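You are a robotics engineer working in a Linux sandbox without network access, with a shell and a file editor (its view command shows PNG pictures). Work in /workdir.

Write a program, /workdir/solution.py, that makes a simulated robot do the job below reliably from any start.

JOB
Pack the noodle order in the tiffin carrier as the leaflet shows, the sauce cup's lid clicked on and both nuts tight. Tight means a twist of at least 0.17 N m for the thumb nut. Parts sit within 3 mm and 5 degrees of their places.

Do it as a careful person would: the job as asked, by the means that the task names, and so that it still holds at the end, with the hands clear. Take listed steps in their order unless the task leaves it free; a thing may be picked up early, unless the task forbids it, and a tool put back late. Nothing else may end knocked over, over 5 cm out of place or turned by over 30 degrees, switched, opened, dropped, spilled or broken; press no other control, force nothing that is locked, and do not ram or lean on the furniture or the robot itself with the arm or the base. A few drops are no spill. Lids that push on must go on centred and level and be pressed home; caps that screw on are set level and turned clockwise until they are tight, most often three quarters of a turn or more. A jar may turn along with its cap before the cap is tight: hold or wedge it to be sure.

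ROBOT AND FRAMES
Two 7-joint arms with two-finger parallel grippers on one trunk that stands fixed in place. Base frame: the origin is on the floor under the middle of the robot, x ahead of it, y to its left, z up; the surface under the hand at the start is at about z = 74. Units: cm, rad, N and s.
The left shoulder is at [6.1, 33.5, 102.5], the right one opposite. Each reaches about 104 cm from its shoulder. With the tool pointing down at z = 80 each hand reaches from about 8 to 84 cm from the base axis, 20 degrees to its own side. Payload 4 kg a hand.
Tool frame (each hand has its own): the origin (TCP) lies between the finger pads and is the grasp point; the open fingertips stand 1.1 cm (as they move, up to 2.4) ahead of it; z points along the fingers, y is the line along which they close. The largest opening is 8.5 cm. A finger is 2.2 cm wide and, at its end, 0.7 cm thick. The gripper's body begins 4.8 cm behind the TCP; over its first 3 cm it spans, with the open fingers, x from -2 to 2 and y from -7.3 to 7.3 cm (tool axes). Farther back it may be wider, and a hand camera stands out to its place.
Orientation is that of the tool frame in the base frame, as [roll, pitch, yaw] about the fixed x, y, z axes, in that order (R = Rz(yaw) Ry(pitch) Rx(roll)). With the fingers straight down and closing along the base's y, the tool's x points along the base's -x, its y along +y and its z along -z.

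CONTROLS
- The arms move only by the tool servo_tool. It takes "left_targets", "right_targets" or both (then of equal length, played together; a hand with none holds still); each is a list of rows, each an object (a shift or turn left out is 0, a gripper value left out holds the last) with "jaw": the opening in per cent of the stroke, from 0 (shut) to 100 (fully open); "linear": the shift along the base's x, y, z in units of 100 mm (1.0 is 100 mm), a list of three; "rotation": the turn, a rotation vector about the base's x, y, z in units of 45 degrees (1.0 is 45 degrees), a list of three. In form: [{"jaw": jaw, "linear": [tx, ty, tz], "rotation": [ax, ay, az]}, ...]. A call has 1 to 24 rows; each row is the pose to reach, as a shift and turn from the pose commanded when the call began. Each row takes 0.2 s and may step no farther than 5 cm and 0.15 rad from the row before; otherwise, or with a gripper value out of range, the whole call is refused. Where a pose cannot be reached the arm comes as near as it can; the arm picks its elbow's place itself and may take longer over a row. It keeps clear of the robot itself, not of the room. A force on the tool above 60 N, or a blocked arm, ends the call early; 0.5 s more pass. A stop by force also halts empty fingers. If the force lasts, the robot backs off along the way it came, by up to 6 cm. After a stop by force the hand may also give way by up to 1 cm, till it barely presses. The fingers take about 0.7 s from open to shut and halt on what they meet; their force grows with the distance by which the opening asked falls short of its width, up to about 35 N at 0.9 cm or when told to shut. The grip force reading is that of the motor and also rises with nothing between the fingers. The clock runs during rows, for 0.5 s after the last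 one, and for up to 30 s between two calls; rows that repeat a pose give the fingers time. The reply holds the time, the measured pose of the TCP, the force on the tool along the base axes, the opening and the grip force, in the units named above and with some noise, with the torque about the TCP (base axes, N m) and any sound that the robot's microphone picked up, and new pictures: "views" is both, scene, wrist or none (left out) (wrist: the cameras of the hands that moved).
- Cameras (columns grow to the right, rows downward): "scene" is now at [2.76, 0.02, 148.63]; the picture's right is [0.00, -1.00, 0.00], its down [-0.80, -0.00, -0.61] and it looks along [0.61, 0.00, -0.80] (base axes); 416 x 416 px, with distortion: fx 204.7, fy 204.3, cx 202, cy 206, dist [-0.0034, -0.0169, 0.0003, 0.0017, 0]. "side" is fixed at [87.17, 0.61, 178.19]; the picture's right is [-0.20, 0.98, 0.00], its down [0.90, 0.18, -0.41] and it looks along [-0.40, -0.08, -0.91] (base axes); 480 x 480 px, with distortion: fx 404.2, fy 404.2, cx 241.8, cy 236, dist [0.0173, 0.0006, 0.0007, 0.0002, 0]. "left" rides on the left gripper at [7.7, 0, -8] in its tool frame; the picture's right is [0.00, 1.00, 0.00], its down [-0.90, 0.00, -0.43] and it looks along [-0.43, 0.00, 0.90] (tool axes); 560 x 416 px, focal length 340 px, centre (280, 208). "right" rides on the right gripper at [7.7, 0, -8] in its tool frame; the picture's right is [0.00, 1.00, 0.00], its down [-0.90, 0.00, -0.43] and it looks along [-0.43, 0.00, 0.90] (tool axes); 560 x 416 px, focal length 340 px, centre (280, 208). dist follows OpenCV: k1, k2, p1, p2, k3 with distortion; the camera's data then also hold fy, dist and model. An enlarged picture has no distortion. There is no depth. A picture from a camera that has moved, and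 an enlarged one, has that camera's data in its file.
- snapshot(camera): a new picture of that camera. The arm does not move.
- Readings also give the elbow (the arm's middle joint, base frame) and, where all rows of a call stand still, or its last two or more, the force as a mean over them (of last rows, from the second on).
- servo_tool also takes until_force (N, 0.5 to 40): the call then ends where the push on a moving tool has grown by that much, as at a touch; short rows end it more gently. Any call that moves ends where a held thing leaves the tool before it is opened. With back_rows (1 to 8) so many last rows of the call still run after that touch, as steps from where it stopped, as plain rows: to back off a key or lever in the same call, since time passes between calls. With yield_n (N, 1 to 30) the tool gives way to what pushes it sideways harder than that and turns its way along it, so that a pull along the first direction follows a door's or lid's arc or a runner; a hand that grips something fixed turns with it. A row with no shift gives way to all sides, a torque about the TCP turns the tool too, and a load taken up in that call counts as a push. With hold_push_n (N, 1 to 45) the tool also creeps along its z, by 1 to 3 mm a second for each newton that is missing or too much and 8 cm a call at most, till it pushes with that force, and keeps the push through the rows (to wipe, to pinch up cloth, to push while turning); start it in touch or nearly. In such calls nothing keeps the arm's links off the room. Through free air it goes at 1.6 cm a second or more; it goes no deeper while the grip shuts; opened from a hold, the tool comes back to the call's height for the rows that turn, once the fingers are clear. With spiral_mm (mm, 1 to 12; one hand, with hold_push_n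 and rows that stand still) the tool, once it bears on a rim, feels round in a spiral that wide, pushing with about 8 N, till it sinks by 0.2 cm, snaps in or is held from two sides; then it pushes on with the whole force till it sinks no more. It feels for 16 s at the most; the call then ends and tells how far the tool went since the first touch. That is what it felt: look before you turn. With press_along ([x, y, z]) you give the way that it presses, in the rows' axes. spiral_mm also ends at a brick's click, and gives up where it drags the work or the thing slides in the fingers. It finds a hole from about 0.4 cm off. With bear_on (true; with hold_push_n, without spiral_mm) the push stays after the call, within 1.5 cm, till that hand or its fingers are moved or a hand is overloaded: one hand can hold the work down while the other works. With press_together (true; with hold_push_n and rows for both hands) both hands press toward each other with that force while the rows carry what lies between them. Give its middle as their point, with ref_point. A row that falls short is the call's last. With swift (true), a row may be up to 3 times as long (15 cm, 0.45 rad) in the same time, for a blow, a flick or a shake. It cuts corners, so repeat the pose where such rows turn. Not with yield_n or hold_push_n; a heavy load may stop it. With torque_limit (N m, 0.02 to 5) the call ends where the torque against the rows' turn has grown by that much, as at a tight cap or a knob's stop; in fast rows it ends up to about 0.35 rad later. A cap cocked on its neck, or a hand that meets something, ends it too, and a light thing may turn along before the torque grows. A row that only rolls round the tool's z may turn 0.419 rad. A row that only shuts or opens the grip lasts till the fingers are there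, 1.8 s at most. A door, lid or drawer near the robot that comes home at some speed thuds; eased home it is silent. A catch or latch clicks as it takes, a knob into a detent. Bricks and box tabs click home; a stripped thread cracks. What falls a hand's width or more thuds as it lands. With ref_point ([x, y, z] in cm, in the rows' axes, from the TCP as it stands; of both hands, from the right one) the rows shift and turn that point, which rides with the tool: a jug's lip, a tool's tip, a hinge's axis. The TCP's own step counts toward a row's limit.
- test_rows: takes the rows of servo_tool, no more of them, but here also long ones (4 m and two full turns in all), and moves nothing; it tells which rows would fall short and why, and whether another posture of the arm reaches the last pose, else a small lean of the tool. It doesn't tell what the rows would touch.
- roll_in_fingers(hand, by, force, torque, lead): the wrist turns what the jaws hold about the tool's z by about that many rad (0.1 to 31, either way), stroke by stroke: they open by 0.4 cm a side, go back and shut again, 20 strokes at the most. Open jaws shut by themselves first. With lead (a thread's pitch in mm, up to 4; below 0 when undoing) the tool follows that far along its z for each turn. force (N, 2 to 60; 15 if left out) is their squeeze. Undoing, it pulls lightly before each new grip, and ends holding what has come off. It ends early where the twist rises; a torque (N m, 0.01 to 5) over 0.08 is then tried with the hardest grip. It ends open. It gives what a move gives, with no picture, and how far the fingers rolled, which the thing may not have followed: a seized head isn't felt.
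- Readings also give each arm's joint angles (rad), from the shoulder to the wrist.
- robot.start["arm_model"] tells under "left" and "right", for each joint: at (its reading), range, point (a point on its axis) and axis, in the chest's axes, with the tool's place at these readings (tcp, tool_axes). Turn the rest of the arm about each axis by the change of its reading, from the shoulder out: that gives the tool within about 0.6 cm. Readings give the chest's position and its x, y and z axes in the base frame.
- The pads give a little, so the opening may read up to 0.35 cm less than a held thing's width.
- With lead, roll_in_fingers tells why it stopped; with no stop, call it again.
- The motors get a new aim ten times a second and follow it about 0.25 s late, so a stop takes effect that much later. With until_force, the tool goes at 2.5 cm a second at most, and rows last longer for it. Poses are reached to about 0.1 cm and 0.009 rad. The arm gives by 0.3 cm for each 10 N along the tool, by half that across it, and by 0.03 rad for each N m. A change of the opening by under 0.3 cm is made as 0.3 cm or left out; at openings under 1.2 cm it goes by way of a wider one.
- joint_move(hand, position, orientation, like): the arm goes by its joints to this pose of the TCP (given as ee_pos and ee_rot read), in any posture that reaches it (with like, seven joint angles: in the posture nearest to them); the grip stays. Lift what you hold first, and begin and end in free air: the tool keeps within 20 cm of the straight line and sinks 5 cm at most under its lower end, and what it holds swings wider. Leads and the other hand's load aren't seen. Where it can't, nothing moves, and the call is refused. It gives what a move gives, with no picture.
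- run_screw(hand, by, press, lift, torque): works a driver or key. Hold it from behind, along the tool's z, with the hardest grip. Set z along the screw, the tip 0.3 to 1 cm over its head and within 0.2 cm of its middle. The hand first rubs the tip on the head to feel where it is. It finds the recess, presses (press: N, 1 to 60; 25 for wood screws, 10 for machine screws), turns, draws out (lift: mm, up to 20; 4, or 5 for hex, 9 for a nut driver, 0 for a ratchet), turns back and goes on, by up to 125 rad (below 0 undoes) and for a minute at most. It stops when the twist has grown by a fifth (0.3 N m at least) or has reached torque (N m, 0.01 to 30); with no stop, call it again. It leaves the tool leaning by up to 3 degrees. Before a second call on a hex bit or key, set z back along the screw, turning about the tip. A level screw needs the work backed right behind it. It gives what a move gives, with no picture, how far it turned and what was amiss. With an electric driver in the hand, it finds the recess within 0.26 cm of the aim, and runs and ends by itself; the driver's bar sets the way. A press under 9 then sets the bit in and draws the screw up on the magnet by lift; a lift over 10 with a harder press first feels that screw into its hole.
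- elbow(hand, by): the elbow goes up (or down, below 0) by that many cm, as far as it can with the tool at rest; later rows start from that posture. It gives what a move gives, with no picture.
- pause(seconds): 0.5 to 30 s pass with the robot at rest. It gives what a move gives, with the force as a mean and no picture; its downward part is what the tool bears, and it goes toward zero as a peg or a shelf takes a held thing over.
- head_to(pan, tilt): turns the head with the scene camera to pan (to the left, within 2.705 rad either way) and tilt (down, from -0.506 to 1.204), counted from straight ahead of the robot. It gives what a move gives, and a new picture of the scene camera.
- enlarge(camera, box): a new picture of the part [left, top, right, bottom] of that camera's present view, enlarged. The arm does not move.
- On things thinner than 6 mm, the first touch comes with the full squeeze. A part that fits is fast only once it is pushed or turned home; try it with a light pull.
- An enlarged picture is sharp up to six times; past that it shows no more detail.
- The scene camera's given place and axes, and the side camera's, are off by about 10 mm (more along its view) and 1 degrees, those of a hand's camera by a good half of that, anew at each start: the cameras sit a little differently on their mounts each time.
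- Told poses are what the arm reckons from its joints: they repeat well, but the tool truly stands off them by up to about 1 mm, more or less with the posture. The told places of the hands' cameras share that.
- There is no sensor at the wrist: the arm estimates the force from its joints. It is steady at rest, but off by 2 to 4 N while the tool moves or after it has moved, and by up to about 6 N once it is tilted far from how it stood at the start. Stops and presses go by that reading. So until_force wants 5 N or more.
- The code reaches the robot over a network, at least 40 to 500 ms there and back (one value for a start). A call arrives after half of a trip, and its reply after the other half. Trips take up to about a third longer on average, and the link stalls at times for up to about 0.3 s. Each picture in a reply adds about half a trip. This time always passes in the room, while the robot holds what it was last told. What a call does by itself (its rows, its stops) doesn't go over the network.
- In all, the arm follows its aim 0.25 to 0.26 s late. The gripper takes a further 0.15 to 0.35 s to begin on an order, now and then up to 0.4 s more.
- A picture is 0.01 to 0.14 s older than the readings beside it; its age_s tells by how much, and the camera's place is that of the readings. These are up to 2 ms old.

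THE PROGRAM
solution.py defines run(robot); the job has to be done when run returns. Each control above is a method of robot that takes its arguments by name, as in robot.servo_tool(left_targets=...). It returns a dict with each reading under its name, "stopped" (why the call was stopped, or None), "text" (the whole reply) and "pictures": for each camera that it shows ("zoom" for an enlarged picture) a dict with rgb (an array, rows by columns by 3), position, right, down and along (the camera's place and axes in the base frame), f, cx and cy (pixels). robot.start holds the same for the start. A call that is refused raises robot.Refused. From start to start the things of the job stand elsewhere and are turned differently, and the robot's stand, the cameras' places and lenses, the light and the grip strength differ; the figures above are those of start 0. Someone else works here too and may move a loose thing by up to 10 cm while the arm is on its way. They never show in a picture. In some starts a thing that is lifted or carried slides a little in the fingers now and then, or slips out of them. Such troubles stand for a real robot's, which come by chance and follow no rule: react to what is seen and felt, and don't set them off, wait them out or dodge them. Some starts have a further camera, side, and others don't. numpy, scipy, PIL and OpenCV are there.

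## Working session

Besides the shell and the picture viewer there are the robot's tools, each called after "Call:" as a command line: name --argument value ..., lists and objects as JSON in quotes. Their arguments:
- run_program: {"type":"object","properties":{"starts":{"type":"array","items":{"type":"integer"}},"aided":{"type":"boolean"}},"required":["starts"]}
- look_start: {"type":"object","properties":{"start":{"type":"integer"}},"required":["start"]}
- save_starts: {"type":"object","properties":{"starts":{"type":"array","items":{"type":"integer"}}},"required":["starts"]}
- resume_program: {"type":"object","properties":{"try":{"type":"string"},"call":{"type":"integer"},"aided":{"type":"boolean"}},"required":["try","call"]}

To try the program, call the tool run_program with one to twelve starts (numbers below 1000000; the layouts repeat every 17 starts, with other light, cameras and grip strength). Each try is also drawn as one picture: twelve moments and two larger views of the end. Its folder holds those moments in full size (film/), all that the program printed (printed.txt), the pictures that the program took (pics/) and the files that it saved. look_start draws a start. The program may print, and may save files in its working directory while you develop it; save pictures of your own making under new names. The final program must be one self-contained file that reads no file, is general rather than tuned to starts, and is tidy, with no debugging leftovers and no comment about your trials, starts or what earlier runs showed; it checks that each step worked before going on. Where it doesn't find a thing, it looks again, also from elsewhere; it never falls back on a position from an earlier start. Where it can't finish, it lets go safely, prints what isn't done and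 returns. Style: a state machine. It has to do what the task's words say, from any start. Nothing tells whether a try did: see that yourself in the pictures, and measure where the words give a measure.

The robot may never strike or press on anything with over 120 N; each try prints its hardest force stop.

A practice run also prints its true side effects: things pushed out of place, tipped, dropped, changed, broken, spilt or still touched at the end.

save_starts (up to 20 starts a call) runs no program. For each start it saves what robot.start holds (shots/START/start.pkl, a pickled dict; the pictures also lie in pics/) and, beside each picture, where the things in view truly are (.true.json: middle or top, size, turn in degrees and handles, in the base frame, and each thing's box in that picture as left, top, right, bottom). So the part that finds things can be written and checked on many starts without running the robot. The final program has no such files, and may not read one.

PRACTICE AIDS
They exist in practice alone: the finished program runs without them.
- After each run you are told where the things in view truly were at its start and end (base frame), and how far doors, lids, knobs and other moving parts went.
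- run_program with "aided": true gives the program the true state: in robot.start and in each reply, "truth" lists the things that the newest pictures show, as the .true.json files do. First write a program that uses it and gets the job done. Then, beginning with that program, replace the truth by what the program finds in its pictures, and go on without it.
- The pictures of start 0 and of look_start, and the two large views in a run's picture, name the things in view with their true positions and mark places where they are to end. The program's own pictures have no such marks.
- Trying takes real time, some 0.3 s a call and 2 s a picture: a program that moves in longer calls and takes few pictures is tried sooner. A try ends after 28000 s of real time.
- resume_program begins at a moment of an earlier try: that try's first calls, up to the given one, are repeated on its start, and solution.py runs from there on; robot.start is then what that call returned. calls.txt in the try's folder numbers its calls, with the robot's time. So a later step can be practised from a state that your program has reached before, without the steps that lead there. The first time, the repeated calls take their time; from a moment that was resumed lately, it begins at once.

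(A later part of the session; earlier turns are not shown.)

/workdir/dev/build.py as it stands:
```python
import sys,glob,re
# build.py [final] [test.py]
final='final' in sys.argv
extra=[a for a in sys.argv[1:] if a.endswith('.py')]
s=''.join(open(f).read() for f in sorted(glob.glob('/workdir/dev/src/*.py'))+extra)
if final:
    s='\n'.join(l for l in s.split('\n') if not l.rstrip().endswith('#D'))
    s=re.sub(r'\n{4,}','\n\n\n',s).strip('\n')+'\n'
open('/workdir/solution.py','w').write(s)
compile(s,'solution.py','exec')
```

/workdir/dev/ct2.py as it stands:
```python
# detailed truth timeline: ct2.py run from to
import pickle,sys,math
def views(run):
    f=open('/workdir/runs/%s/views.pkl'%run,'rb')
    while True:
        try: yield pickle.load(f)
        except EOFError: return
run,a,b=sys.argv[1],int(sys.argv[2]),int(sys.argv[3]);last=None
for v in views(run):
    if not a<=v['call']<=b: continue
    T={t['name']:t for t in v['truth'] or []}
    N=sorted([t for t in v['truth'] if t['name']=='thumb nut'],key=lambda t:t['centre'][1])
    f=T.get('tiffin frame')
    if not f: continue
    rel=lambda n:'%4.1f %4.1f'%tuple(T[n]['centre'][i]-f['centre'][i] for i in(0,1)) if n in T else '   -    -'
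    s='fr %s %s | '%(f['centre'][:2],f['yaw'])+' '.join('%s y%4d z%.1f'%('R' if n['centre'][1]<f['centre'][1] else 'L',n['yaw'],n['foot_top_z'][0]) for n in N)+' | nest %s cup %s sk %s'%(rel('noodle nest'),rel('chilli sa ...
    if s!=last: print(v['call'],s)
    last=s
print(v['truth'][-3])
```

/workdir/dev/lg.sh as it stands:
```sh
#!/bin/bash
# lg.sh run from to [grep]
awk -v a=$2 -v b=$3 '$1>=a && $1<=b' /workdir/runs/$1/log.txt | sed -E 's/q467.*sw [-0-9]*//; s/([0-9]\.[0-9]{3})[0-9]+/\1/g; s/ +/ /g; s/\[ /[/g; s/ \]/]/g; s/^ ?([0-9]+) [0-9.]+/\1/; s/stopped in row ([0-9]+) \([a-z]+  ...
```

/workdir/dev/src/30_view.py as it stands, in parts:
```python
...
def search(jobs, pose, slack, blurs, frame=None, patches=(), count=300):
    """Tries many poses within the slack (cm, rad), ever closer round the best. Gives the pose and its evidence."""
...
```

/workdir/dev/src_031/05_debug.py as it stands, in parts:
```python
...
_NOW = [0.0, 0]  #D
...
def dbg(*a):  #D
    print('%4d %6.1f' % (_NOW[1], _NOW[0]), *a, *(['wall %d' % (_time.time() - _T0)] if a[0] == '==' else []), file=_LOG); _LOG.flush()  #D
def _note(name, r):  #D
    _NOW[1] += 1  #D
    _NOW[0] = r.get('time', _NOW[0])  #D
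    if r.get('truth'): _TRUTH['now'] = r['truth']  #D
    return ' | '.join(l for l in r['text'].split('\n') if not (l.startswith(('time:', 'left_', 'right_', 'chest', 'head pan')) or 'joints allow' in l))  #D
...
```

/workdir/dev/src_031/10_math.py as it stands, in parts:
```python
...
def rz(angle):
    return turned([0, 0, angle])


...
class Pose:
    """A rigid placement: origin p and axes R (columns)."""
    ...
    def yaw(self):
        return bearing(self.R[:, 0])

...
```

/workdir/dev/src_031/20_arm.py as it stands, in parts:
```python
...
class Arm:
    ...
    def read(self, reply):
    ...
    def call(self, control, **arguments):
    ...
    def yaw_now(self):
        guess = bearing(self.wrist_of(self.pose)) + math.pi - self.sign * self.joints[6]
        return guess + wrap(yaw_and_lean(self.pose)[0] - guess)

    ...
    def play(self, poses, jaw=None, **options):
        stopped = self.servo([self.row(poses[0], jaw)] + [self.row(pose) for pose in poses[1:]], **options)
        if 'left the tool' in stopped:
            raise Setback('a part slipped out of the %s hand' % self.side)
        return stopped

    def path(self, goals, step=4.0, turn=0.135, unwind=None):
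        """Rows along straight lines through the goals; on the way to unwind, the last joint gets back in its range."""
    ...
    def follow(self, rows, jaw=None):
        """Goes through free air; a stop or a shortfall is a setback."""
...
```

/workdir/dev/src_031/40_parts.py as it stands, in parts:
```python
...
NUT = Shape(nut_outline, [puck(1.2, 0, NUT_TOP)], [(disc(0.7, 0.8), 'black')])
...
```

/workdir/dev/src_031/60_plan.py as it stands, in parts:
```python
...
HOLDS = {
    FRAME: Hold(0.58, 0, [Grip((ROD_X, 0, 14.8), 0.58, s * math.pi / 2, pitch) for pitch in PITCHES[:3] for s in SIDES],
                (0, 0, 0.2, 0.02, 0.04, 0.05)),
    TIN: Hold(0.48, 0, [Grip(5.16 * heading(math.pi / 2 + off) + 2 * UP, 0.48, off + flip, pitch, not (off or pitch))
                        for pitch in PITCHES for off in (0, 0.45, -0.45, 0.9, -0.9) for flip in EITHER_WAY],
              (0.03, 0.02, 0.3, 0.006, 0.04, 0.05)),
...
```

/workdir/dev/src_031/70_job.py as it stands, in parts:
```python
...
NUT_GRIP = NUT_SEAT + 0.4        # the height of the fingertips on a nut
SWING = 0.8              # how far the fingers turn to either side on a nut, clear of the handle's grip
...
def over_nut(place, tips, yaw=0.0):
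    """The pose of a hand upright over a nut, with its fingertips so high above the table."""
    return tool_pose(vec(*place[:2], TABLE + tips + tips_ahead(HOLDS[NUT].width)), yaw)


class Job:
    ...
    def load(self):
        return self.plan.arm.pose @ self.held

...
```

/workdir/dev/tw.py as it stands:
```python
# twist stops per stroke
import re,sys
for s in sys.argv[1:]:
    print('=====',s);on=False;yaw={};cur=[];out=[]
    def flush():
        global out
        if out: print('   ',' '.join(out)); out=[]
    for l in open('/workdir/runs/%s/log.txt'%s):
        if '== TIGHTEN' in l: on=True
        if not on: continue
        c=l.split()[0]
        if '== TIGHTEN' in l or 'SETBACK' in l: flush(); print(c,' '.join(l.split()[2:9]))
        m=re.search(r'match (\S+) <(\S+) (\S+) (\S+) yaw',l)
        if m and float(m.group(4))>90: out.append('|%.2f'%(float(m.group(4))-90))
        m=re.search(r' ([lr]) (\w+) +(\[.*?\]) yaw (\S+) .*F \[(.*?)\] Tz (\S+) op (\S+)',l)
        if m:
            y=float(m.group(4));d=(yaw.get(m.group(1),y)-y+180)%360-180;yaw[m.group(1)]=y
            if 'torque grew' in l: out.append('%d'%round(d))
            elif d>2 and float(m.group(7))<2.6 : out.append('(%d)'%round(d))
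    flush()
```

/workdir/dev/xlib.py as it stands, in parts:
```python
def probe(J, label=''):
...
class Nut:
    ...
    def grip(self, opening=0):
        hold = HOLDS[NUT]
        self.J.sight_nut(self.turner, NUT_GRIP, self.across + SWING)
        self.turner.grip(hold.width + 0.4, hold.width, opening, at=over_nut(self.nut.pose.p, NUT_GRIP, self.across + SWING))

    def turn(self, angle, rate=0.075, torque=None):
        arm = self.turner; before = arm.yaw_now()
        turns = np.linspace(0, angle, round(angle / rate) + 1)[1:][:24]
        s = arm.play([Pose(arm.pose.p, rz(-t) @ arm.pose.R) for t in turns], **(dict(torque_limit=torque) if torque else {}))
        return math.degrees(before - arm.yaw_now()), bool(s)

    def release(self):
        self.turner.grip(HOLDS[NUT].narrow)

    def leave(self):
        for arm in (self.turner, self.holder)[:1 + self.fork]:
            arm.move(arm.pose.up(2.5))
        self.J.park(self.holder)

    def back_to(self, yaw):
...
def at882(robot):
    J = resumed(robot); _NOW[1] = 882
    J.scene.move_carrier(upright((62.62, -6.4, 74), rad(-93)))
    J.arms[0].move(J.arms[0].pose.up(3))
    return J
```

```bash
cd /workdir; cat > dev/pr.sh <<'E'
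#!/bin/bash
grep -E "PROBE|SETBACK|NOTE" /workdir/runs/$1*/log.txt | cut -c1-5,19-170 | sed 's/  */ /g; s/fr \[[^]]*\]//; s/| h.*//'
E
chmod +x dev/pr.sh; dev/pr.sh 033
```

```text
 893 == fast  87.0 | R 28 92.0 L 121 92.0 | n - c - s - 
 900 turned 88  87.0 | R 28 92.0 L 83 92.0 | n - c - s - 
 907 turned 88  86.0 | R 29 92.0 L 47 92.0 | n - c - s - 
 914 turned 89  86.0 | R 30 92.0 L 29 92.0 | n - c - s - 
 915 undo  86.0 | R 30 92.0 L 29 92.0 | n - c - s - 
 922 undo  86.0 | R 30 92.0 L 92 92.0 | n - c - s - 
 929 undo  86.0 | R 30 92.0 L 106 92.0 | n - c - s - 
 937 == medium  86.0 | R 30 92.0 L 121 92.0 | n - c - s - 
 944 turned 88  86.0 | R 32 92.0 L 47 92.0 | n - c - s - 
 951 turned 89  86.0 | R 35 92.0 L 27 92.0 | n - c - s - 
 958 turned 89  85.0 | R 34 92.0 L 18 92.0 | n - c - s - 
 959 undo  85.0 | R 34 92.0 L 18 92.0 | n - c - s - 
 966 undo  85.0 | R 33 92.0 L 92 92.0 | n - c - s - 
 973 undo  85.0 | R 34 92.0 L 106 92.0 | n - c - s - 
 981 == slow  85.0 | R 34 92.0 L 121 92.0 | n - c - s - 
 988 turned 88  85.0 | R 35 92.0 L 46 92.0 | n - c - s - 
 995 turned 88  85.0 | R 36 92.0 L 27 92.0 | n - c - s - 
1002 turned 89  85.0 | R 36 92.0 L 16 92.0 | n - c - s - 
1003 undo  85.0 | R 36 92.0 L 16 92.0 | n - c - s - 
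1010 undo  85.0 | R 36 92.0 L 92 92.0 | n - c - s - 
1017 undo  85.0 | R 37 92.0 L 106 92.0 | n - c - s - 
1025 == fast  85.0 | R 37 92.0 L 120 92.0 | n - c - s - 
1032 turned 89  85.0 | R 38 92.0 L 46 92.0 | n - c - s - 
1039 turned 89  85.0 | R 39 92.0 L 29 92.0 | n - c - s - 
1046 turned 88  84.0 | R 38 92.0 L 17 92.0 | n - c - s - 
1047 undo  84.0 | R 38 92.0 L 17 92.0 | n - c - s - 
1054 undo  84.0 | R 38 92.0 L 92 92.0 | n - c - s - 
1061 undo  84.0 | R 38 92.0 L 106 92.0 | n - c - s - 
1069 end  84.0 | R 38 92.0 L 121 92.0 | n - c - s - 
```

```bash
cd /workdir/dev; python3 ct2.py 033_start46 0 2000 | cut -c1-120 | head -8; grep -c . ../runs/033_start46/calls.txt
```

```text
885 fr [62.6, -6.4] 87.0 | R y  28 z92.0 L y 121 z92.0 | nest    -    - cup    -    - sk    -    - | 0/74.8 0/79.6 0/84.
901 fr [62.6, -6.4] 87.0 | R y  28 z92.0 L y  83 z92.0 | nest    -    - cup    -    - sk    -    - | 0/74.8 0/79.6 0/84.
908 fr [62.6, -6.3] 86.0 | R y  29 z92.0 L y  47 z92.0 | nest    -    - cup    -    - sk    -    - | 0/74.8 0/79.6 0/84.
916 fr [62.6, -6.3] 86.0 | R y  30 z92.0 L y  29 z92.0 | nest    -    - cup    -    - sk    -    - | 0/74.8 0/79.6 0/84.
923 fr [62.6, -6.3] 86.0 | R y  30 z92.0 L y  92 z92.0 | nest    -    - cup    -    - sk    -    - | 0/74.8 0/79.6 0/84.
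930 fr [62.6, -6.3] 86.0 | R y  30 z92.0 L y 106 z92.0 | nest    -    - cup    -    - sk    -    - | 0/74.8 0/79.6 0/84.
938 fr [62.6, -6.3] 86.0 | R y  30 z92.0 L y 121 z92.0 | nest    -    - cup    -    - sk    -    - | 0/74.8 0/79.6 0/84.
945 fr [62.6, -6.3] 86.0 | R y  32 z92.0 L y  47 z92.0 | nest    -    - cup    -    - sk    -    - | 0/74.8 0/79.6 0/84.
1069
```

```bash
cd /workdir/dev; ./lg.sh 027_start1 305 311 | grep -v TRUTH;  ./lg.sh 027_start1 337 342 | grep -v TRUTH; ./lg.sh 027_start1 397 401 | grep -v TRUTH; cat > x3.py <<'E'

def run(robot):
    J = at882(robot)
    N = Nut(J, 1, True)
    arm = N.turner
    for torque in (0.18, 0.25, None):
        probe(J, '== torque %s' % torque)
        for k in range(3):
            N.grip(); y0 = arm.yaw_now(); t0 = _NOW[0]
            r = arm.call('roll_in_fingers', hand=arm.side, by=1.5, force=40, lead=1, **(dict(torque=torque) if torque else {}))
            dbg('NOTE turned %.0f in %.1f s z %.2f op %.2f' % (math.degrees(y0 - arm.yaw_now()), _NOW[0] - t0, arm.pose.p[2], arm.opening), _note('', r)); _NOW[1] -= 1
            N.release()
            probe(J, '')
            if 'stopped:' in r['text']: break
        if torque: N.back_to(121)
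    probe(J, 'end')
E
python3 build.py h46.py xlib.py x3.py
```

```text
305 match 0.57 1.00 <62.23 1.48 94.37 yaw -123.9 tilt 0.5> moved [-0.09 -0.13 -0.15] [-0.34 0.12 0.]
306 guard 0.94 [-0.08 -0.01 0.] 52
306 aim <62.35 1.57 92.50 yaw -123.5 tilt 0.0> askew 0.006 gap 1.13
307 r [62.46 1.6 96.95] yaw -123.4 F [1. -0.5 1.7] op 2.37 22.4 
308 r [62.43 1.75 95.9] yaw -123.4 F [1.1 -0.7 0.] op 2.37 20.9 S3 TOUCH
309 r [62.43 1.73 95.89] yaw -123.4 F [1.5 -0.8 -0.8] op 2.37 22.0 S2 TOUCH
309 load at <62.36 1.61 93.06 yaw -123.4 tilt 0.3> wanted 92.60
310 r roll_ [62.26 1.58 95.74] yaw 146.1 F [1.99 0.22 1.74] op 3.65 0.0 fingers rolled: 10.996 | strokes: 5
311 r [62.26 1.51 98.24] yaw 146.1 F [1.2 -1. -1.6] op 3.6 0.0 
311 == CHECK first nut
337 match 0.69 1.00 <61.38 -11.89 92.36 yaw -123.6 tilt 0.1> moved [-0.02 -0.02 0.] [0. 0. -0.]
338 r [61.48 -12.08 97.12] yaw -95.7 F [0.05 -1.46 0.2] op 3.76 0.0 
339 r [61.39 -11.87 97.14] yaw -95.7 F [0.9 -2. 0.3] op 3.76 0.1 
340 r [61.38 -11.85 95.47] yaw -95.7 F [1. 1.1 -0.2] op 3.76 0.0 
341 r roll_ [61.33 -11.85 95.3] yaw 23.7 F [0.26 -0.67 0.] op 3.6 0.0 fingers rolled: 16.755 | strokes: 6
342 r [61.24 -11.8 95.9] yaw 167.0 F [1.3 -0.6 -1.2] op 3.6 0.0 
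397 r [61.43 -11.82 97.09] yaw -95.2 F [-0.01 -0.79 -1.7] op 3.65 0.1 
398 r [61.35 -11.62 97.13] yaw -95.2 F [0.2 0.6 0.5] op 3.65 0.0 
399 r [61.37 -11.53 95.47] yaw -95.2 F [0.5 -0.3 1.1] op 3.65 0.0 
400 r roll_ [61.39 -11.55 95.53] yaw -97.0 F [1.8 0.31 1.07] op 3.52 0.1 fingers rolled: 0.017 | strokes: 2 | stopped: the twist at the wrist rose to the torque asked for
401 r [61.35 -11.56 95.92] yaw -49.4 F [0.8 0.4 -1.7] op 3.52 0.2 
```

Call:
resume_program --try "032_start46" --call 882 --aided true

```text
start 46: the program ran to its end; ended at 1839 s after 60 calls; force stops 0; side effects: none; picture: runs/034_start46/film.png
truly, at the start (base frame, cm): tiffin frame middle [65.3, -11.1, 83.6], turned 20.0 degrees; green tin middle [50.8, 12.5, 76.6], turned -149.0 degrees; yellow tin middle [67.2, -29.4, 76.6], turned -93.0 degrees; red tin middle [68.8, 12.3, 76.6], turned 84.0 degrees; meatball skewer middle [48.5, -10.7, 76.1], turned -7.0 degrees; noodle nest middle [58.0, -42.0, 75.4], turned 85.0 degrees; chilli sauce cup middle [68.8, -45.4, 75.4], turned -99.0 degrees; tiffin lid middle [49.5, -30.7, 75.2], turned -104.0 degrees; carrying handle middle [83.0, 26.3, 77.5], turned -173.0 degrees; cup lid middle [48.5, -45.0, 74.5], turned 14.0 degrees; thumb nut middle [83.2, -48.3, 74.7], turned 48.0 degrees; thumb nut middle [85.5, -39.0, 74.7], turned -27.0 degrees; serving board middle [48.6, -8.2, 74.4], turned -94.0 degrees
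truly, at the end (base frame, cm): tiffin frame middle [62.6, -6.4, 83.6], turned 87.0 degrees; green tin middle [62.7, -6.3, 77.4], turned 87.0 degrees; yellow tin middle [62.6, -6.4, 82.2], turned 88.0 degrees; red tin middle [62.6, -6.5, 87.0], turned 87.0 degrees; tiffin lid middle [62.7, -6.6, 90.2], turned -107.0 degrees; carrying handle middle [62.6, -6.4, 93.4], turned 87.0 degrees; thumb nut middle [62.3, -13.2, 92.7], turned 30.0 degrees; thumb nut middle [62.9, 0.4, 92.7], turned 105.0 degrees; serving board middle [48.6, -8.2, 74.4], turned -94.0 degrees; leaflet middle [89.5, -7.6, 87.3], turned -86.0 degrees
```

```bash
cd /workdir; dev/pr.sh 034
```

```text
 893 == torque 0.18  87.0 | R 28 92.0 L 121 92.0 | n - c - s - 
 899 urned 24 in 13.2 s z 94.79 op 3.63 fingers rolled: 0.314 | strokes: 2 | stopped: the twist at the wrist rose to the torque asked for
 900  87.0 | R 28 92.0 L 109 92.0 | n - c - s - 
 901 undo  87.0 | R 28 92.0 L 109 92.0 | n - c - s - 
 908 undo  87.0 | R 29 92.0 L 121 92.0 | n - c - s - 
 910 == torque 0.25  87.0 | R 29 92.0 L 121 92.0 | n - c - s - 
 916 urned 12 in 14.7 s z 94.87 op 3.63 fingers rolled: 0.75 | strokes: 2 | stopped: the twist at the wrist rose to the torque asked for
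 917  87.0 | R 29 92.0 L 85 92.0 | n - c - s - 
 918 undo  87.0 | R 29 92.0 L 85 92.0 | n - c - s - 
 925 undo  87.0 | R 29 92.0 L 112 92.0 | n - c - s - 
 932 undo  87.0 | R 29 92.0 L 121 92.0 | n - c - s - 
 934 == torque None  87.0 | R 29 92.0 L 121 92.0 | n - c - s - 
 940 urned 27 in 13.1 s z 94.89 op 3.63 fingers rolled: 0.489 | strokes: 2 | stopped: it turns too hard, or the strokes slip, at about 0.25 N m
 941  87.0 | R 30 92.0 L 105 92.0 | n - c - s - 
 942 end  87.0 | R 30 92.0 L 105 92.0 | n - c - s - 
```

```bash
cd /workdir/dev; cat > nb.py <<'E'
# bias of the nut height: per run and nut, true height from the cumulated yaw vs. measured
import pickle,sys,re,numpy as np
for run in sys.argv[1:]:
    L=open('/workdir/runs/%s/log.txt'%run).read().split('\n');name=None;D={};z=None;tips=None
    for l in L:
        m=re.search(r'== (\w+) (\w+ nut)',l)
        if m: name=m.group(2) if m.group(1)=='TIGHTEN' else None
        if not name: continue
        m=re.search(r' [lr] servo \[ *\S+ +\S+ +(\S+?) *\]',l)
        if m: tips=float(m.group(1))
        m=re.search(r'match (\S+) <(\S+) (\S+) (\S+) yaw \S+ tilt (\S+)>',l)
        if m and float(m.group(4))>90: z=(float(m.group(4)),float(m.group(2)),float(m.group(3)),float(m.group(5)),tips)
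        m=re.search(r'TRUTH thumb nut \[(\S+), (\S+), \S+\] (\S+) \S+ \[(\S+),',l)
        if m and z and abs(float(m.group(2))-z[2])<3:
            if z[3]<2 and z[4]<96: D.setdefault(name,[]).append((z[0],float(m.group(3)),float(m.group(4))))
            z=None
    for name,d in D.items():
        d=np.array(d);yaw=np.r_[0,np.cumsum(-((-np.diff(d[:,1])+20)%360-20))]
        # true height: piecewise (free spin, then thread): fit on the lower part
        ok=d[:,2]<92.45
        lo=(d[ok,2]-.05-yaw[ok]/3600).max();hi=(d[ok,2]+.05-yaw[ok]/3600).min()
        true=(lo+hi)/2+yaw/3600
        e=d[:,0]-true
        print(run[-2:],name[:3],'n',len(d),'start meas %.2f true %.1f  (line %.2f)'%(d[:2,0].mean(),d[0,2],true[0]),'bias hi %.2f lo %.2f sd %.3f'%(e[ok][:5].mean(),e[ok][-5:].mean(),e[ok].std()),'last true %.2f'%true[-1])
E
python3 nb.py 031_start{35,36,37,39,42,43,46,48,49,51}
```

```text
35 fir n 24 start meas 92.60 true 92.6  (line 92.58) bias hi 0.03 lo 0.04 sd 0.013 last true 92.02
35 sec n 23 start meas 92.64 true 92.6  (line 92.58) bias hi 0.07 lo 0.06 sd 0.014 last true 91.96
36 fir n 24 start meas 92.61 true 92.6  (line 92.59) bias hi 0.04 lo 0.04 sd 0.025 last true 92.07
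36 sec n 27 start meas 92.61 true 92.6  (line 92.59) bias hi 0.02 lo 0.04 sd 0.035 last true 91.89
37 fir n 19 start meas 92.59 true 92.6  (line 92.59) bias hi 0.03 lo 0.04 sd 0.008 last true 92.06
37 sec n 20 start meas 92.61 true 92.6  (line 92.58) bias hi 0.04 lo 0.04 sd 0.012 last true 92.06
39 fir n 20 start meas 92.62 true 92.6  (line 92.59) bias hi 0.05 lo 0.05 sd 0.015 last true 92.06
39 sec n 24 start meas 92.59 true 92.6  (line 92.58) bias hi -0.00 lo 0.03 sd 0.030 last true 92.06
42 fir n 20 start meas 92.57 true 92.6  (line 92.58) bias hi -0.02 lo -0.01 sd 0.013 last true 92.07
42 sec n 25 start meas 92.59 true 92.6  (line 92.59) bias hi 0.04 lo 0.04 sd 0.026 last true 91.99
43 fir n 18 start meas 92.65 true 92.6  (line 92.59) bias hi 0.08 lo 0.07 sd 0.010 last true 92.13
43 sec n 29 start meas 92.69 true 92.6  (line 92.59) bias hi 0.07 lo 0.10 sd 0.036 last true 91.90
46 fir n 25 start meas 92.68 true 92.6  (line 92.59) bias hi 0.11 lo 0.12 sd 0.037 last true 91.99
46 sec n 25 start meas 92.59 true 92.6  (line 92.59) bias hi 0.02 lo 0.03 sd 0.030 last true 91.99
48 fir n 23 start meas 92.59 true 92.6  (line 92.58) bias hi 0.01 lo 0.02 sd 0.016 last true 92.06
48 sec n 33 start meas 92.62 true 92.6  (line 92.58) bias hi 0.05 lo 0.05 sd 0.020 last true 91.88
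49 fir n 20 start meas 92.59 true 92.6  (line 92.59) bias hi 0.01 lo 0.02 sd 0.011 last true 92.08
49 sec n 28 start meas 92.66 true 92.6  (line 92.58) bias hi 0.09 lo 0.09 sd 0.010 last true 91.88
51 fir n 21 start meas 92.57 true 92.6  (line 92.58) bias hi -0.01 lo -0.00 sd 0.013 last true 92.06
51 sec n 28 start meas 92.62 true 92.6  (line 92.58) bias hi 0.05 lo 0.05 sd 0.019 last true 91.94
```

```bash
cd /workdir/dev; python3 tw.py 031_start37 031_start39 | cut -c1-220 | grep -v SETBACK | grep -B1 -E '[0-9] [0-9] [0-9]'; for r in 37 39 42; do python3 ct2.py 031_start$r 500 2000 | cut -c1-60,112-170| tail -9; done
```

```text
633 == TIGHTEN second nut wall 1726
    |2.17 |2.19 (89) |2.17 (90) |2.13 (89) |2.09 39 2 1 1
671 == TIGHTEN first nut wall 1865
    |2.14 |2.13 |2.17 |2.18 (89) |2.15 |2.15 (90) |2.11 |2.12 (89) |2.12 |2.12 29 3 1 2
--
738 == TIGHTEN second nut wall 2123
    |2.15 |2.15 |2.15 (89) |2.14 (89) |2.10 |2.10 (89) |2.07 |2.07 17 42 1 0 0
777 == TIGHTEN first nut wall 2334
    |2.18 |2.18 |2.14 (89) |2.12 |2.12 (89) |2.12 42 2 1 2
621 fr [58.1, -2.9] -104.0 | R y 146 z92.1 L y 102 z92.1 | n/79.6 0/84.4 0/89.0 3/89.9
648 fr [58.1, -2.9] -104.0 | R y  57 z92.1 L y 102 z92.1 | n/79.6 0/84.4 0/89.0 2/89.9
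654 fr [58.1, -2.9] -104.0 | R y -33 z92.1 L y 102 z92.1 | n/79.6 0/84.4 0/89.0 1/89.9
660 fr [58.1, -2.9] -104.0 | R y-122 z92.1 L y 102 z92.1 | n/79.6 0/84.4 0/89.0 0/90.0
675 fr [58.1, -2.9] -104.0 | R y-173 z92.1 L y 102 z92.1 | n/79.6 0/84.4 0/89.0 0/90.0
689 fr [58.1, -2.9] -104.0 | R y-173 z92.1 L y  13 z92.1 | n/79.6 0/84.4 0/89.0 0/90.0
695 fr [58.1, -2.9] -104.0 | R y-173 z92.1 L y -77 z92.1 | n/79.6 0/84.4 0/89.0 0/90.0
701 fr [58.1, -2.9] -104.0 | R y-173 z92.1 L y-166 z92.1 | n/79.6 0/84.4 0/89.0 0/90.0
{'name': 'thumb nut', 'centre': [59.8, 3.7, 92.8], 'size': [_z': [92.1, 93.5]}
718 fr [62.6, -6.5] -92.0 | R y  12 z92.2 L y -97 z92.1 | ne79.6 0/84.4 0/89.0 0/90.0
724 fr [62.6, -6.5] -92.0 | R y -77 z92.1 L y -97 z92.1 | ne79.6 0/84.4 0/89.0 0/90.0
753 fr [62.6, -6.5] -92.0 | R y-168 z92.1 L y -97 z92.1 | ne79.6 0/84.4 0/89.0 0/90.0
759 fr [62.6, -6.5] -92.0 | R y 103 z92.1 L y -97 z92.1 | ne79.6 0/84.4 0/89.0 0/90.0
765 fr [62.6, -6.5] -92.0 | R y  12 z92.1 L y -97 z92.1 | ne79.6 0/84.4 0/89.0 0/90.0
781 fr [62.6, -6.5] -92.0 | R y -32 z92.1 L y -97 z92.1 | ne79.6 0/84.4 0/89.0 0/90.0
794 fr [62.6, -6.5] -92.0 | R y -32 z92.1 L y 174 z92.1 | ne79.6 0/84.4 0/89.0 0/90.0
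800 fr [62.6, -6.5] -92.0 | R y -32 z92.1 L y  83 z92.1 | ne79.6 0/84.4 0/89.0 0/90.0
{'name': 'thumb nut', 'centre': [62.3, -13.3, 92.8], 'size':p_z': [92.1, 93.5]}
680 fr [56.6, 4.8] 107.0 | R y 174 z92.0 L y-100 z92.2 | nes9.6 0/84.4 0/89.0 0/89.9
686 fr [56.6, 4.8] 107.0 | R y  85 z92.0 L y-100 z92.2 | nes9.6 0/84.4 0/89.0 1/89.8
706 fr [56.6, 4.8] 107.0 | R y  38 z91.9 L y -97 z92.2 | nes9.6 0/84.4 0/89.0 1/89.8
720 fr [56.6, 4.8] 107.0 | R y  38 z91.9 L y 173 z92.2 | nes9.6 0/84.4 0/89.0 1/89.8
726 fr [56.6, 4.8] 107.0 | R y  38 z91.9 L y  84 z92.1 | nes9.6 0/84.4 0/89.0 1/89.8
733 fr [56.6, 4.8] 107.0 | R y  38 z91.9 L y  -5 z92.1 | nes9.6 0/84.4 0/89.0 1/89.8
740 fr [56.6, 4.8] 107.0 | R y  39 z91.9 L y -92 z92.1 | nes9.6 0/84.4 0/89.0 1/89.8
747 fr [56.6, 4.8] 107.0 | R y  39 z91.9 L y 180 z92.1 | nes9.6 0/84.4 0/89.0 0/89.9
{'name': 'thumb nut', 'centre': [58.6, -1.7, 92.7], 'size': z': [91.9, 93.4]}
```

```bash
cd /workdir/dev; cat > nc.py <<'E'
# total rotation of each nut relative to the frame, at every view near the end
import pickle,sys,re,numpy as np
def views(run):
    f=open('/workdir/runs/%s/views.pkl'%run,'rb')
    while True:
        try: yield pickle.load(f)
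        except EOFError: return
for run in sys.argv[1:]:
    on=False;S=[[],[]]
    for v in views(run):
        on=on or v['tag'].startswith('TIGHTEN')
        if not on or not v['truth']: continue
        N=sorted([t for t in v['truth'] if t['name']=='thumb nut'],key=lambda t:t['centre'][1]);f=[t for t in v['truth'] if t['name']=='tiffin frame']
        if len(N)<2 or not f: continue
        for k in(0,1): S[k].append(N[k]['yaw']-f[0]['yaw'])
    out=[]
    for k in(0,1):
        y=np.array(S[k]);t=np.r_[0,np.cumsum((-np.diff(y)+40)%360-40)];u=[int(a) for a,b in zip(t,np.r_[t[1:],1e9]) if b-a>6]
        out.append('%s start %4d %s'%('RL'[k],(y[0]+180)%360-180,u[-5:]))
    print(run[-2:],' | '.join(out))
E
python3 nc.py 031_start{35,36,37,39,42,43,46,48,49,51} 030_start{7,34,38,40,47,50}
```

```text
35 R start    1 [1967, 2057, 2146, 2236, 2278] | L start -102 [1702, 1790, 1879, 1959, 2029]
36 R start  114 [2242, 2331, 2424, 2493, 2509] | L start  179 [1520, 1609, 1699, 1788, 1872]
37 R start   55 [1605, 1694, 1784, 1873, 1924] | L start   16 [1521, 1610, 1699, 1789, 1878]
39 R start -180 [1605, 1696, 1785, 1876, 1920] | L start -100 [1525, 1615, 1705, 1794, 1885]
42 R start   66 [1979, 2069, 2159, 2248, 2294] | L start  141 [1515, 1604, 1693, 1780, 1868]
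43 R start   33 [2250, 2341, 2416, 2483, 2518] | L start -102 [1432, 1523, 1612, 1619, 1634]
46 R start   15 [1892, 1980, 2071, 2160, 2229] | L start  -59 [1799, 1889, 1977, 2071, 2143]
48 R start -177 [2487, 2514, 2526, 2539, 2543] | L start  -33 [1577, 1667, 1758, 1842, 1883]
49 R start   73 [2235, 2323, 2416, 2489, 2536] | L start  107 [1539, 1547, 1636, 1736, 1838]
51 R start  178 [1961, 2051, 2139, 2229, 2303] | L start   91 [1607, 1695, 1784, 1872, 1967]
t7 R start -171 [0, 110] | L start   63 [0, 265, 468]
34 R start  153 [1, 75, 302, 609, 828] | L start   -1 [0, 176, 190, 292]
38 R start  174 [0, 28] | L start   74 [0, 258, 481]
40 R start  139 [0, 156] | L start -140 [-9, 172, 264, 375, 495]
47 R start -124 [1, 37, 117] | L start   50 [0, 270, 299, 603]
50 R start -136 [0, 195] | L start -167 [1, 236]
```

```bash
cd /workdir/dev; cat >> xlib.py <<'E'


def undo(N, n):
    hold, arm = HOLDS[NUT], N.turner
    for k in range(n):
        arm.follow(arm.path([over_nut(N.nut.pose.p, NUT_GRIP, N.across - SWING)], turn=0.135), hold.narrow)
        arm.grip(hold.width + 0.4, hold.width, 0, at=over_nut(N.nut.pose.p, NUT_GRIP, N.across - SWING))
        arm.play([Pose(arm.pose.p, rz(t) @ arm.pose.R) for t in np.linspace(0, 1.56, 7)[1:]])
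        N.release()
        if k < 2 or k == n - 1: probe(N.J, 'undone %d' % (k + 1))
    arm.follow(arm.path([over_nut(N.nut.pose.p, NUT_GRIP, N.across - SWING)]))


def roll(N, n, torque, more=1):
    arm = N.turner
    for k in range(n):
        N.grip()
        r = arm.call('roll_in_fingers', hand=arm.side, by=1.55, force=40, lead=1, torque=torque)
        N.release()
        probe(N.J, re.sub('fingers rolled: |strokes: |the twist at the wrist|to the torque asked for', '', _note('', r))); _NOW[1] -= 1
        if 'stopped:' in r['text']:
            more -= 1
            if more < 0: break


def own(N, n):
    for k in range(n):
        N.grip(); d, _ = N.turn(1.55, 0.19); N.release()
        probe(N.J, 'own %.0f' % d)
E
cat > x4.py <<'E'

def run(robot):
    J = at882(robot)
    N = Nut(J, 1, True); probe(J, '== L undo'); undo(N, 7); N.leave()
    N = Nut(J, -1, True); probe(J, '== R on'); roll(N, 3, 0.25); own(N, 1)
    probe(J, '== R undo'); undo(N, 2); roll(N, 5, 0.25); undo(N, 8); N.leave()
    N = Nut(J, 1, True); probe(J, '== L on'); own(N, 7); roll(N, 10, 0.25, 2); own(N, 2)
    probe(J, 'end')
E
python3 build.py h46.py xlib.py x4.py; sed -i 's/s\/| h.\*\/\//s\/| n - c - s - \/\//' pr.sh
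```

```text
(no output)
```

Call:
resume_program --try "032_start46" --call 882 --aided true

```text
start 46: the program ran to its end; ended at 2338 s after 277 calls; force stops 0; side effects: none; picture: runs/035_start46/film.png
truly, at the start (base frame, cm): tiffin frame middle [65.3, -11.1, 83.6], turned 20.0 degrees; green tin middle [50.8, 12.5, 76.6], turned -149.0 degrees; yellow tin middle [67.2, -29.4, 76.6], turned -93.0 degrees; red tin middle [68.8, 12.3, 76.6], turned 84.0 degrees; meatball skewer middle [48.5, -10.7, 76.1], turned -7.0 degrees; noodle nest middle [58.0, -42.0, 75.4], turned 85.0 degrees; chilli sauce cup middle [68.8, -45.4, 75.4], turned -99.0 degrees; tiffin lid middle [49.5, -30.7, 75.2], turned -104.0 degrees; carrying handle middle [83.0, 26.3, 77.5], turned -173.0 degrees; cup lid middle [48.5, -45.0, 74.5], turned 14.0 degrees; thumb nut middle [83.2, -48.3, 74.7], turned 48.0 degrees; thumb nut middle [85.5, -39.0, 74.7], turned -27.0 degrees; serving board middle [48.6, -8.2, 74.4], turned -94.0 degrees
truly, at the end (base frame, cm): tiffin frame middle [62.6, -6.5, 83.6], turned 87.0 degrees; green tin middle [62.6, -6.5, 77.4], turned 87.0 degrees; yellow tin middle [62.5, -6.6, 82.2], turned 88.0 degrees; red tin middle [62.6, -6.6, 87.0], turned 87.0 degrees; tiffin lid middle [62.6, -6.7, 90.2], turned -107.0 degrees; carrying handle middle [62.5, -6.4, 93.4], turned 87.0 degrees; thumb nut middle [62.2, -13.3, 92.8], turned 93.0 degrees; thumb nut middle [62.9, 0.3, 92.6], turned 102.0 degrees; serving board middle [48.6, -8.2, 74.4], turned -94.0 degrees; leaflet middle [89.5, -7.6, 87.3], turned -86.0 degrees
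```

```bash
cd /workdir; dev/pr.sh 035
```

```text
 893 == L undo  87.0 | R 28 92.0 L 121 92.0 | h 0/89.9
 898 undone 1  87.0 | R 28 92.0 L -158 92.0 | h 0/89.9
 903 undone 2  87.0 | R 28 92.0 L -69 92.1 | h 0/89.9
 924 undone 7  88.0 | R 29 92.0 L 20 92.2 | h 1/89.8
 941 == R on  88.0 | R 29 92.0 L 20 92.2 | h 1/89.8
 949 0.942 | 2 | stopped: rose  87.0 | R -9 91.9 L 20 92.2 | h 1/89.8
 956 0.035 | 2 | stopped: rose  87.0 | R -11 91.9 L 20 92.2 | h 1/89.8
 962 own 89  87.0 | R -14 91.9 L 21 92.2 | h 1/89.8
 963 == R undo  87.0 | R -14 91.9 L 21 92.2 | h 1/89.8
 968 undone 1  87.0 | R -8 91.9 L 22 92.2 | h 1/89.8
 973 undone 2  87.0 | R 57 92.0 L 22 92.2 | h 1/89.8
 982 1.553 | 2  87.0 | R -10 91.9 L 22 92.2 | h 1/89.8
 989 0.017 | 2 | stopped: rose  87.0 | R -14 91.9 L 22 92.2 | h 1/89.8
 996 0.035 | 2 | stopped: rose  87.0 | R -15 91.9 L 23 92.2 | h 1/89.8
1000 undone 1  87.0 | R -13 91.9 L 24 92.2 | h 1/89.8
1005 undone 2  87.0 | R -11 91.9 L 25 92.2 | h 1/89.8
1030 undone 8  88.0 | R 94 92.1 L 25 92.2 | h 0/89.9
1046 == L on  88.0 | R 94 92.1 L 25 92.2 | h 0/89.9
1053 own 89  88.0 | R 94 92.1 L -64 92.2 | h 0/89.9
1060 own 89  87.0 | R 94 92.1 L -152 92.1 | h 0/89.9
1067 own 89  87.0 | R 94 92.1 L 119 92.1 | h 0/89.9
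1074 own 89  87.0 | R 94 92.1 L 30 92.1 | h 0/89.9
1081 own 89  87.0 | R 94 92.1 L -60 92.1 | h 0/89.9
1088 own 89  87.0 | R 94 92.1 L -148 92.0 | h 0/89.9
1095 own 89  87.0 | R 94 92.1 L 122 92.0 | h 0/89.9
1103 1.553 | 2  87.0 | R 94 92.1 L 34 92.0 | h 0/89.9
1110 1.553 | 2  87.0 | R 94 92.1 L -55 92.0 | h 0/89.8
1117 1.553 | 2  87.0 | R 94 92.1 L -136 91.9 | h 1/89.8
1124 1.553 | 2  87.0 | R 94 92.1 L 155 91.9 | h 1/89.8
1131 0.297 | 2 | stopped: rose  87.0 | R 94 92.1 L 141 91.9 | h 1/89.8
1138 1.292 | 2 | stopped: rose  87.0 | R 94 92.1 L 110 91.9 | h 1/89.8
1145 0.384 | 2 | stopped: rose  87.0 | R 93 92.1 L 106 91.9 | h 1/89.8
1151 own 89  87.0 | R 93 92.1 L 103 91.9 | h 1/89.8
1158 own 89  87.0 | R 93 92.1 L 102 91.9 | h 1/89.8
1159 end  87.0 | R 93 92.1 L 102 91.9 | h 1/89.8
```

```bash
cd /workdir; sed -n '1088,1132p' runs/035_start46/calls.txt | tr '\n' ';'; echo; L=1 dev/lg.sh 035_start46 1096 1146 | grep -v 'TRUTH\|PROBE' | cut -c1-130
```

```text
1088 2168.9 s snapshot;1089 2169.3 s enlarge;1090 2172.8 s servo_tool;1091 2173.0 s enlarge;1092 2175.7 s servo_tool;1093 2178.8 s servo_tool;1094 2181.5 s servo_tool;1095 2181.8 s snapshot;1096 2182.2 s enlarge;1097 2185.7 s servo_tool;1098 2185.9 s enlarge;1099 2188.6 s servo_tool;1100 2195.9 s roll_in_fingers;1101 2197.5 s servo_tool;1102 2197.7 s snapshot;1103 2198.2 s enlarge;1104 2201.7 s servo_tool;1105 2202.0 s enlarge;1106 2204.8 s servo_tool;1107 2212.2 s roll_in_fingers;1108 2213.8 s servo_tool;1109 2214.0 s snapshot;1110 2214.4 s enlarge;1111 2217.9 s servo_tool;1112 2218.2 s enlarge;1113 2220.7 s servo_tool;1114 2228.1 s roll_in_fingers;1115 2229.7 s servo_tool;1116 2229.9 s snapshot;1117 2230.3 s enlarge;1118 2233.8 s servo_tool;1119 2234.0 s enlarge;1120 2236.7 s servo_tool;1121 2245.3 s roll_in_fingers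;1122 2246.9 s servo_tool;1123 2247.1 s snapshot;1124 2247.7 s enlarge;1125 2251.2 s servo_tool;1126 2251.4 s enlarge;1127 2254.1 s servo_tool;1128 2267.8 s roll_in_fingers;1129 2269.4 s servo_tool;1130 2269.7 s snapshot;1131 2270.0 s enlarge;1132 2272.0 s servo_tool;
1097 l [62.93 0.3 94.8] yaw 134.0 lean [-0.23 0.07] F [0.1 0.7 -0.1] Tz 0.08 op 3.26 0.1 
1098 match 0.84 <62.96 0.27 92.12 yaw -92.5 tilt 0.0> moved [-0.02 -0.01 -0.01] [-0. -0. 0.]
1099 l [62.92 0.29 94.87] yaw 134.0 lean [0.31 0.01] F [-0.12 0.62 -0.19] Tz 0.09 op 2.37 20.6 
1100 l roll_ [62.96 0.29 94.83] yaw 45.0 lean [0.15 -0.02] F [-0.71 -0.46 -0.12] Tz 0.04 op 3.59 0.0 fingers rolled: 1.553 | strok
1101 l [62.96 0.29 94.84] yaw 45.0 lean [0.15 -0.02] F [-0.65 -0.57 -0.04] Tz 0.04 op 3.29 0.2 
1104 l [62.95 0.24 94.83] yaw 133.9 lean [-0.1 0.35] F [1.4 0.9 0.1] Tz -0.02 op 3.29 0.0 
1105 match 0.85 <62.93 0.27 92.12 yaw -92.5 tilt 0.0> moved [-0.03 -0.01 -0.] [0. 0. -0.]
1106 l [62.95 0.27 94.83] yaw 133.9 lean [-0.18 -0.14] F [1.47 1.04 0.16] Tz 0.03 op 2.37 19.7 
1107 l roll_ [62.91 0.26 94.78] yaw 44.9 lean [-0.15 -0.31] F [1.15 1.2 0.49] Tz -0.02 op 3.55 0.3 fingers rolled: 1.553 | strokes
1108 l [62.91 0.26 94.79] yaw 44.9 lean [-0.11 -0.35] F [1.23 1.17 0.52] Tz 0.00 op 3.29 0.0 
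1111 l [62.94 0.35 94.88] yaw 133.9 lean [-0.14 0.15] F [0.7 0.3 0.1] Tz 0.01 op 3.29 0.1 
1112 match 0.88 <62.96 0.30 92.07 yaw -92.5 tilt 0.0> moved [0.02 0.03 -0.05] [-0. -0. 0.]
1113 l [62.95 0.29 94.8] yaw 133.8 lean [-0.06 0.07] F [0.98 0.84 0.48] Tz 0.08 op 2.37 22.0 
1114 l roll_ [62.91 0.25 94.76] yaw 45.3 lean [0.22 -0.27] F [-0.1 1.09 0.69] Tz -0.04 op 3.63 0.1 fingers rolled: 1.553 | strokes
1115 l [62.91 0.25 94.77] yaw 45.3 lean [0.22 -0.27] F [-0.04 0.99 0.68] Tz -0.04 op 3.33 0.2 
1118 l [63. 0.28 94.8] yaw 133.5 lean [-0.22 0.07] F [0.6 0.8 0.7] Tz 0.12 op 3.33 0.0 
1119 match 0.80 <62.95 0.28 92.03 yaw -92.5 tilt 0.0> moved [-0. -0.02 -0.04] [0. 0. 0.]
1120 l [62.92 0.33 94.89] yaw 134.0 lean [0.23 -0.07] F [0.69 1.23 0.8] Tz 0.08 op 2.41 20.9 
1121 l roll_ [62.95 0.29 94.87] yaw 45.1 lean [0.22 -0.35] F [-0.55 -0.15 1.3] Tz -0.06 op 3.63 0.1 fingers rolled: 1.553 | stroke
1122 l [62.95 0.29 94.86] yaw 45.1 lean [0.22 -0.35] F [-0.52 -0.14 1.3] Tz -0.06 op 3.33 0.1 
1125 l [62.94 0.28 94.9] yaw 133.9 lean [-0.02 -0.31] F [-0.9 0.6 0.6] Tz 0.16 op 3.33 0.0 
1126 match 0.84 <62.95 0.31 92.04 yaw -92.5 tilt 0.0> moved [-0. 0.02 0.01] [-0. -0. 0.]
1127 l [62.96 0.29 94.81] yaw 133.9 lean [-0.06 0.23] F [-0.44 0.27 1.03] Tz 0.21 op 2.41 20.9 
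1128 l roll_ [62.95 0.27 94.81] yaw 104.2 lean [-0.12 0.] F [-0.46 0.78 0.81] Tz 0.03 op 3.63 0.1 fingers rolled: 0.297 | strokes:
1129 l [62.95 0.27 94.8] yaw 104.2 lean [-0.12 0.] F [-0.48 0.78 0.82] Tz 0.04 op 3.33 0.1 
1132 l [62.92 0.37 94.85] yaw 133.7 lean [-0.18 0.11] F [1. 0.2 1.2] Tz 0.06 op 3.33 0.0 
1133 match 0.85 <62.93 0.33 92.02 yaw -92.5 tilt 0.0> moved [-0.02 0.02 -0.03] [0. -0. -0.]
1134 l [62.92 0.32 94.85] yaw 134.2 lean [0.27 -0.03] F [0.97 0.59 0.83] Tz -0.05 op 2.37 21.9 
1135 l roll_ [62.96 0.35 94.8] yaw 71.7 lean [0.7 -0.27] F [-0.47 -0.42 -0.01] Tz -0.07 op 3.63 0.0 fingers rolled: 1.292 | stroke
1136 l [62.96 0.36 94.8] yaw 71.7 lean [0.7 -0.27] F [-0.54 -0.41 -0.06] Tz -0.06 op 3.33 0.1 
1139 l [62.92 0.35 94.85] yaw 133.8 lean [0.15 0.01] F [0.5 0.8 -0.5] Tz -0.09 op 3.33 0.1 
1140 match 0.78 <62.95 0.31 92.02 yaw -92.5 tilt 0.0> moved [0.02 -0.02 0.01] [-0. -0. 0.]
1141 l [62.94 0.33 94.89] yaw 133.8 lean [-0.23 0.07] F [0.49 1.4 -0.28] Tz -0.10 op 2.41 20.7 
1142 l roll_ [62.93 0.33 94.89] yaw 103.0 lean [-0.03 -0.39] F [0.53 0.37 0.25] Tz 0.09 op 3.63 0.0 fingers rolled: 0.384 | stroke
1143 l [62.93 0.33 94.89] yaw 103.0 lean [-0.03 -0.39] F [0.56 0.31 0.26] Tz 0.10 op 3.33 0.1 
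1146 l [62.94 0.24 94.83] yaw 133.6 lean [0.02 -0.02] F [-0.3 0.3 -0.1] Tz 0.04 op 3.33 0.2 
```

```bash
cd /workdir; cat runs/031_start45/printed.txt; dev/lg.sh 031_start45 85 260 '==|match|ERROR|SETBACK|TRUTH meat|plan|aim|heard' | cut -c1-150 | head -120
```

```text
CHECK: the frame is not where it was
CHECK: the frame is not where it was
CHECK: the frame is not where it was
Not done: skewer in the green tin (it lies off its place); yellow tin on the rods; noodle nest in the yellow tin; red tin on the rods; sauce cup in the red tin; cup lid on the cup; cup lid clicked on; tiffin lid on the red tin; handle on the rods; nut on the left rod; nut on the right rod; left nut run down; right nut tight; left nut tight
86 match 0.77 <57.78 -0.84 88.73 yaw 89.5 tilt 0.5> moved [0. 0.01 0.01] [0.05 -0.08 -0.]
89 match 0.74 <57.79 -0.98 74.87 yaw 89.5 tilt 0.3> moved [0.01 -0.01 0.02] [-0.23 -0.05 0.03]
89 match 0.75 <57.79 -0.98 74.87 yaw 89.4 tilt 0.3> moved [0. -0.02 0.02] [-0.24 -0.1 -0.03]
91 == CHECK green tin
93 match 0.90 <57.80 -0.96 74.97 yaw 89.2 tilt 0.3> moved [0.03 0. 0.14] [0.28 -0.1 -0.06]
93 ERROR green tin <0.00 -0.03 0.14 yaw -0.1 tilt 0.3> base <57.77 -0.96 74.00 yaw -90.7 tilt 0.0>
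93 plan right packs <44.83 -10.18 74.77 yaw 96.7 tilt 2.8> -> <57.80 -0.96 76.05 yaw 89.3 tilt 0.0> lean 0 4.9
93 == SIGHT skewer
96 match 0.81 <57.70 -0.98 74.00 yaw -91.4 tilt 0.0> moved [-0.08 -0.02 -0.] [-0. -0. -0.71]
97 match 0.67 <57.75 -1.02 74.97 yaw 88.4 tilt 0.3> moved [0.03 -0.04 -0.] [0. 0. -0.09]
97 match 0.75 <57.73 -1.05 74.97 yaw 89.2 tilt 0.3> moved [0. -0.07 -0.] [-0. -0. 0.67]
97 == TAKE skewer
99 match 0.82 <44.68 -10.22 74.79 yaw 96.4 tilt 0.5> moved [-0.15 -0.04 0.02] [3.28 0.38 -0.3]
99 TRUTH meatball skewer [44.7, -10.1, 76.1] 97.0 0 [74.8, 77.4]
106 == SET_IN skewer
108 match 0.69 <57.62 -0.62 94.27 yaw 88.7 tilt 4.1> moved [-0.05 0.37 -0.35] [3.93 1.2 0.06]
108 match 0.76 <57.54 -0.43 94.05 yaw 87.9 tilt 7.8> moved [-0.14 0.56 -0.56] [7.42 2.3 -0.64]
108 TRUTH meatball skewer [57.7, -0.9, 95.9] 89.0 1 [94.6, 97.3]
109 aim <57.75 -1.02 76.05 yaw 88.6 tilt 0.0> askew 0.072 gap 0.42
113 == CHECK skewer
115 match 0.43 <57.69 -1.22 75.53 yaw 89.3 tilt 0.0> moved [-0.06 -0.2 -0.] [-0. 0. 0.69]
115 match 0.42 <57.67 -1.47 75.53 yaw 89.5 tilt 0.0> moved [-0.08 -0.45 0.] [-0. 0. 0.96]
115 TRUTH meatball skewer [57.7, -1.3, 76.8] 88.0 0 [75.5, 78.1]
115 SETBACK the frame is not where it was
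115 == RECOVER skewer
118 == FIND skewer
123 == CHECK skewer
126 match 0.46 <57.58 -1.38 75.53 yaw 88.1 tilt 0.0> moved [-0.2 -0.32 -0.] [0. 0. -0.24]
126 match 0.45 <57.58 -1.38 75.53 yaw 88.1 tilt 0.0> moved [-0.2 -0.32 0.] [-0. -0. -0.27]
126 TRUTH meatball skewer [57.7, -1.3, 76.8] 88.0 0 [75.5, 78.1]
126 ERROR skewer <-0.30 0.14 -0.00 yaw -0.2 tilt 0.0> base <57.72 -1.09 74.97 yaw 88.3 tilt 0.3>
126 == CORRECT skewer
133 == CHECK skewer
135 match 0.38 <57.72 -1.21 75.53 yaw 89.3 tilt 0.0> moved [-0.01 -0.11 0.] [-0. -0. 0.92]
135 match 0.39 <57.72 -1.21 75.53 yaw 89.3 tilt 0.0> moved [-0.01 -0.12 -0.] [-0. 0. 0.92]
135 TRUTH meatball skewer [57.7, -1.3, 76.8] 88.0 0 [75.5, 78.1]
135 SETBACK the frame is not where it was
135 == RECOVER skewer
138 == FIND skewer
143 == CHECK skewer
146 match 0.41 <57.58 -1.35 75.53 yaw 88.0 tilt 0.0> moved [-0.18 -0.21 0.] [0. -0. -0.36]
146 match 0.40 <57.58 -1.36 75.53 yaw 88.0 tilt 0.0> moved [-0.18 -0.22 0.] [0. -0. -0.34]
146 TRUTH meatball skewer [57.7, -1.3, 76.8] 88.0 0 [75.5, 78.1]
146 SETBACK the frame is not where it was
146 == RECOVER skewer
149 == FIND skewer
154 == FIND skewer
161 == SURVEY skewer
224 == FINISH skewer
```

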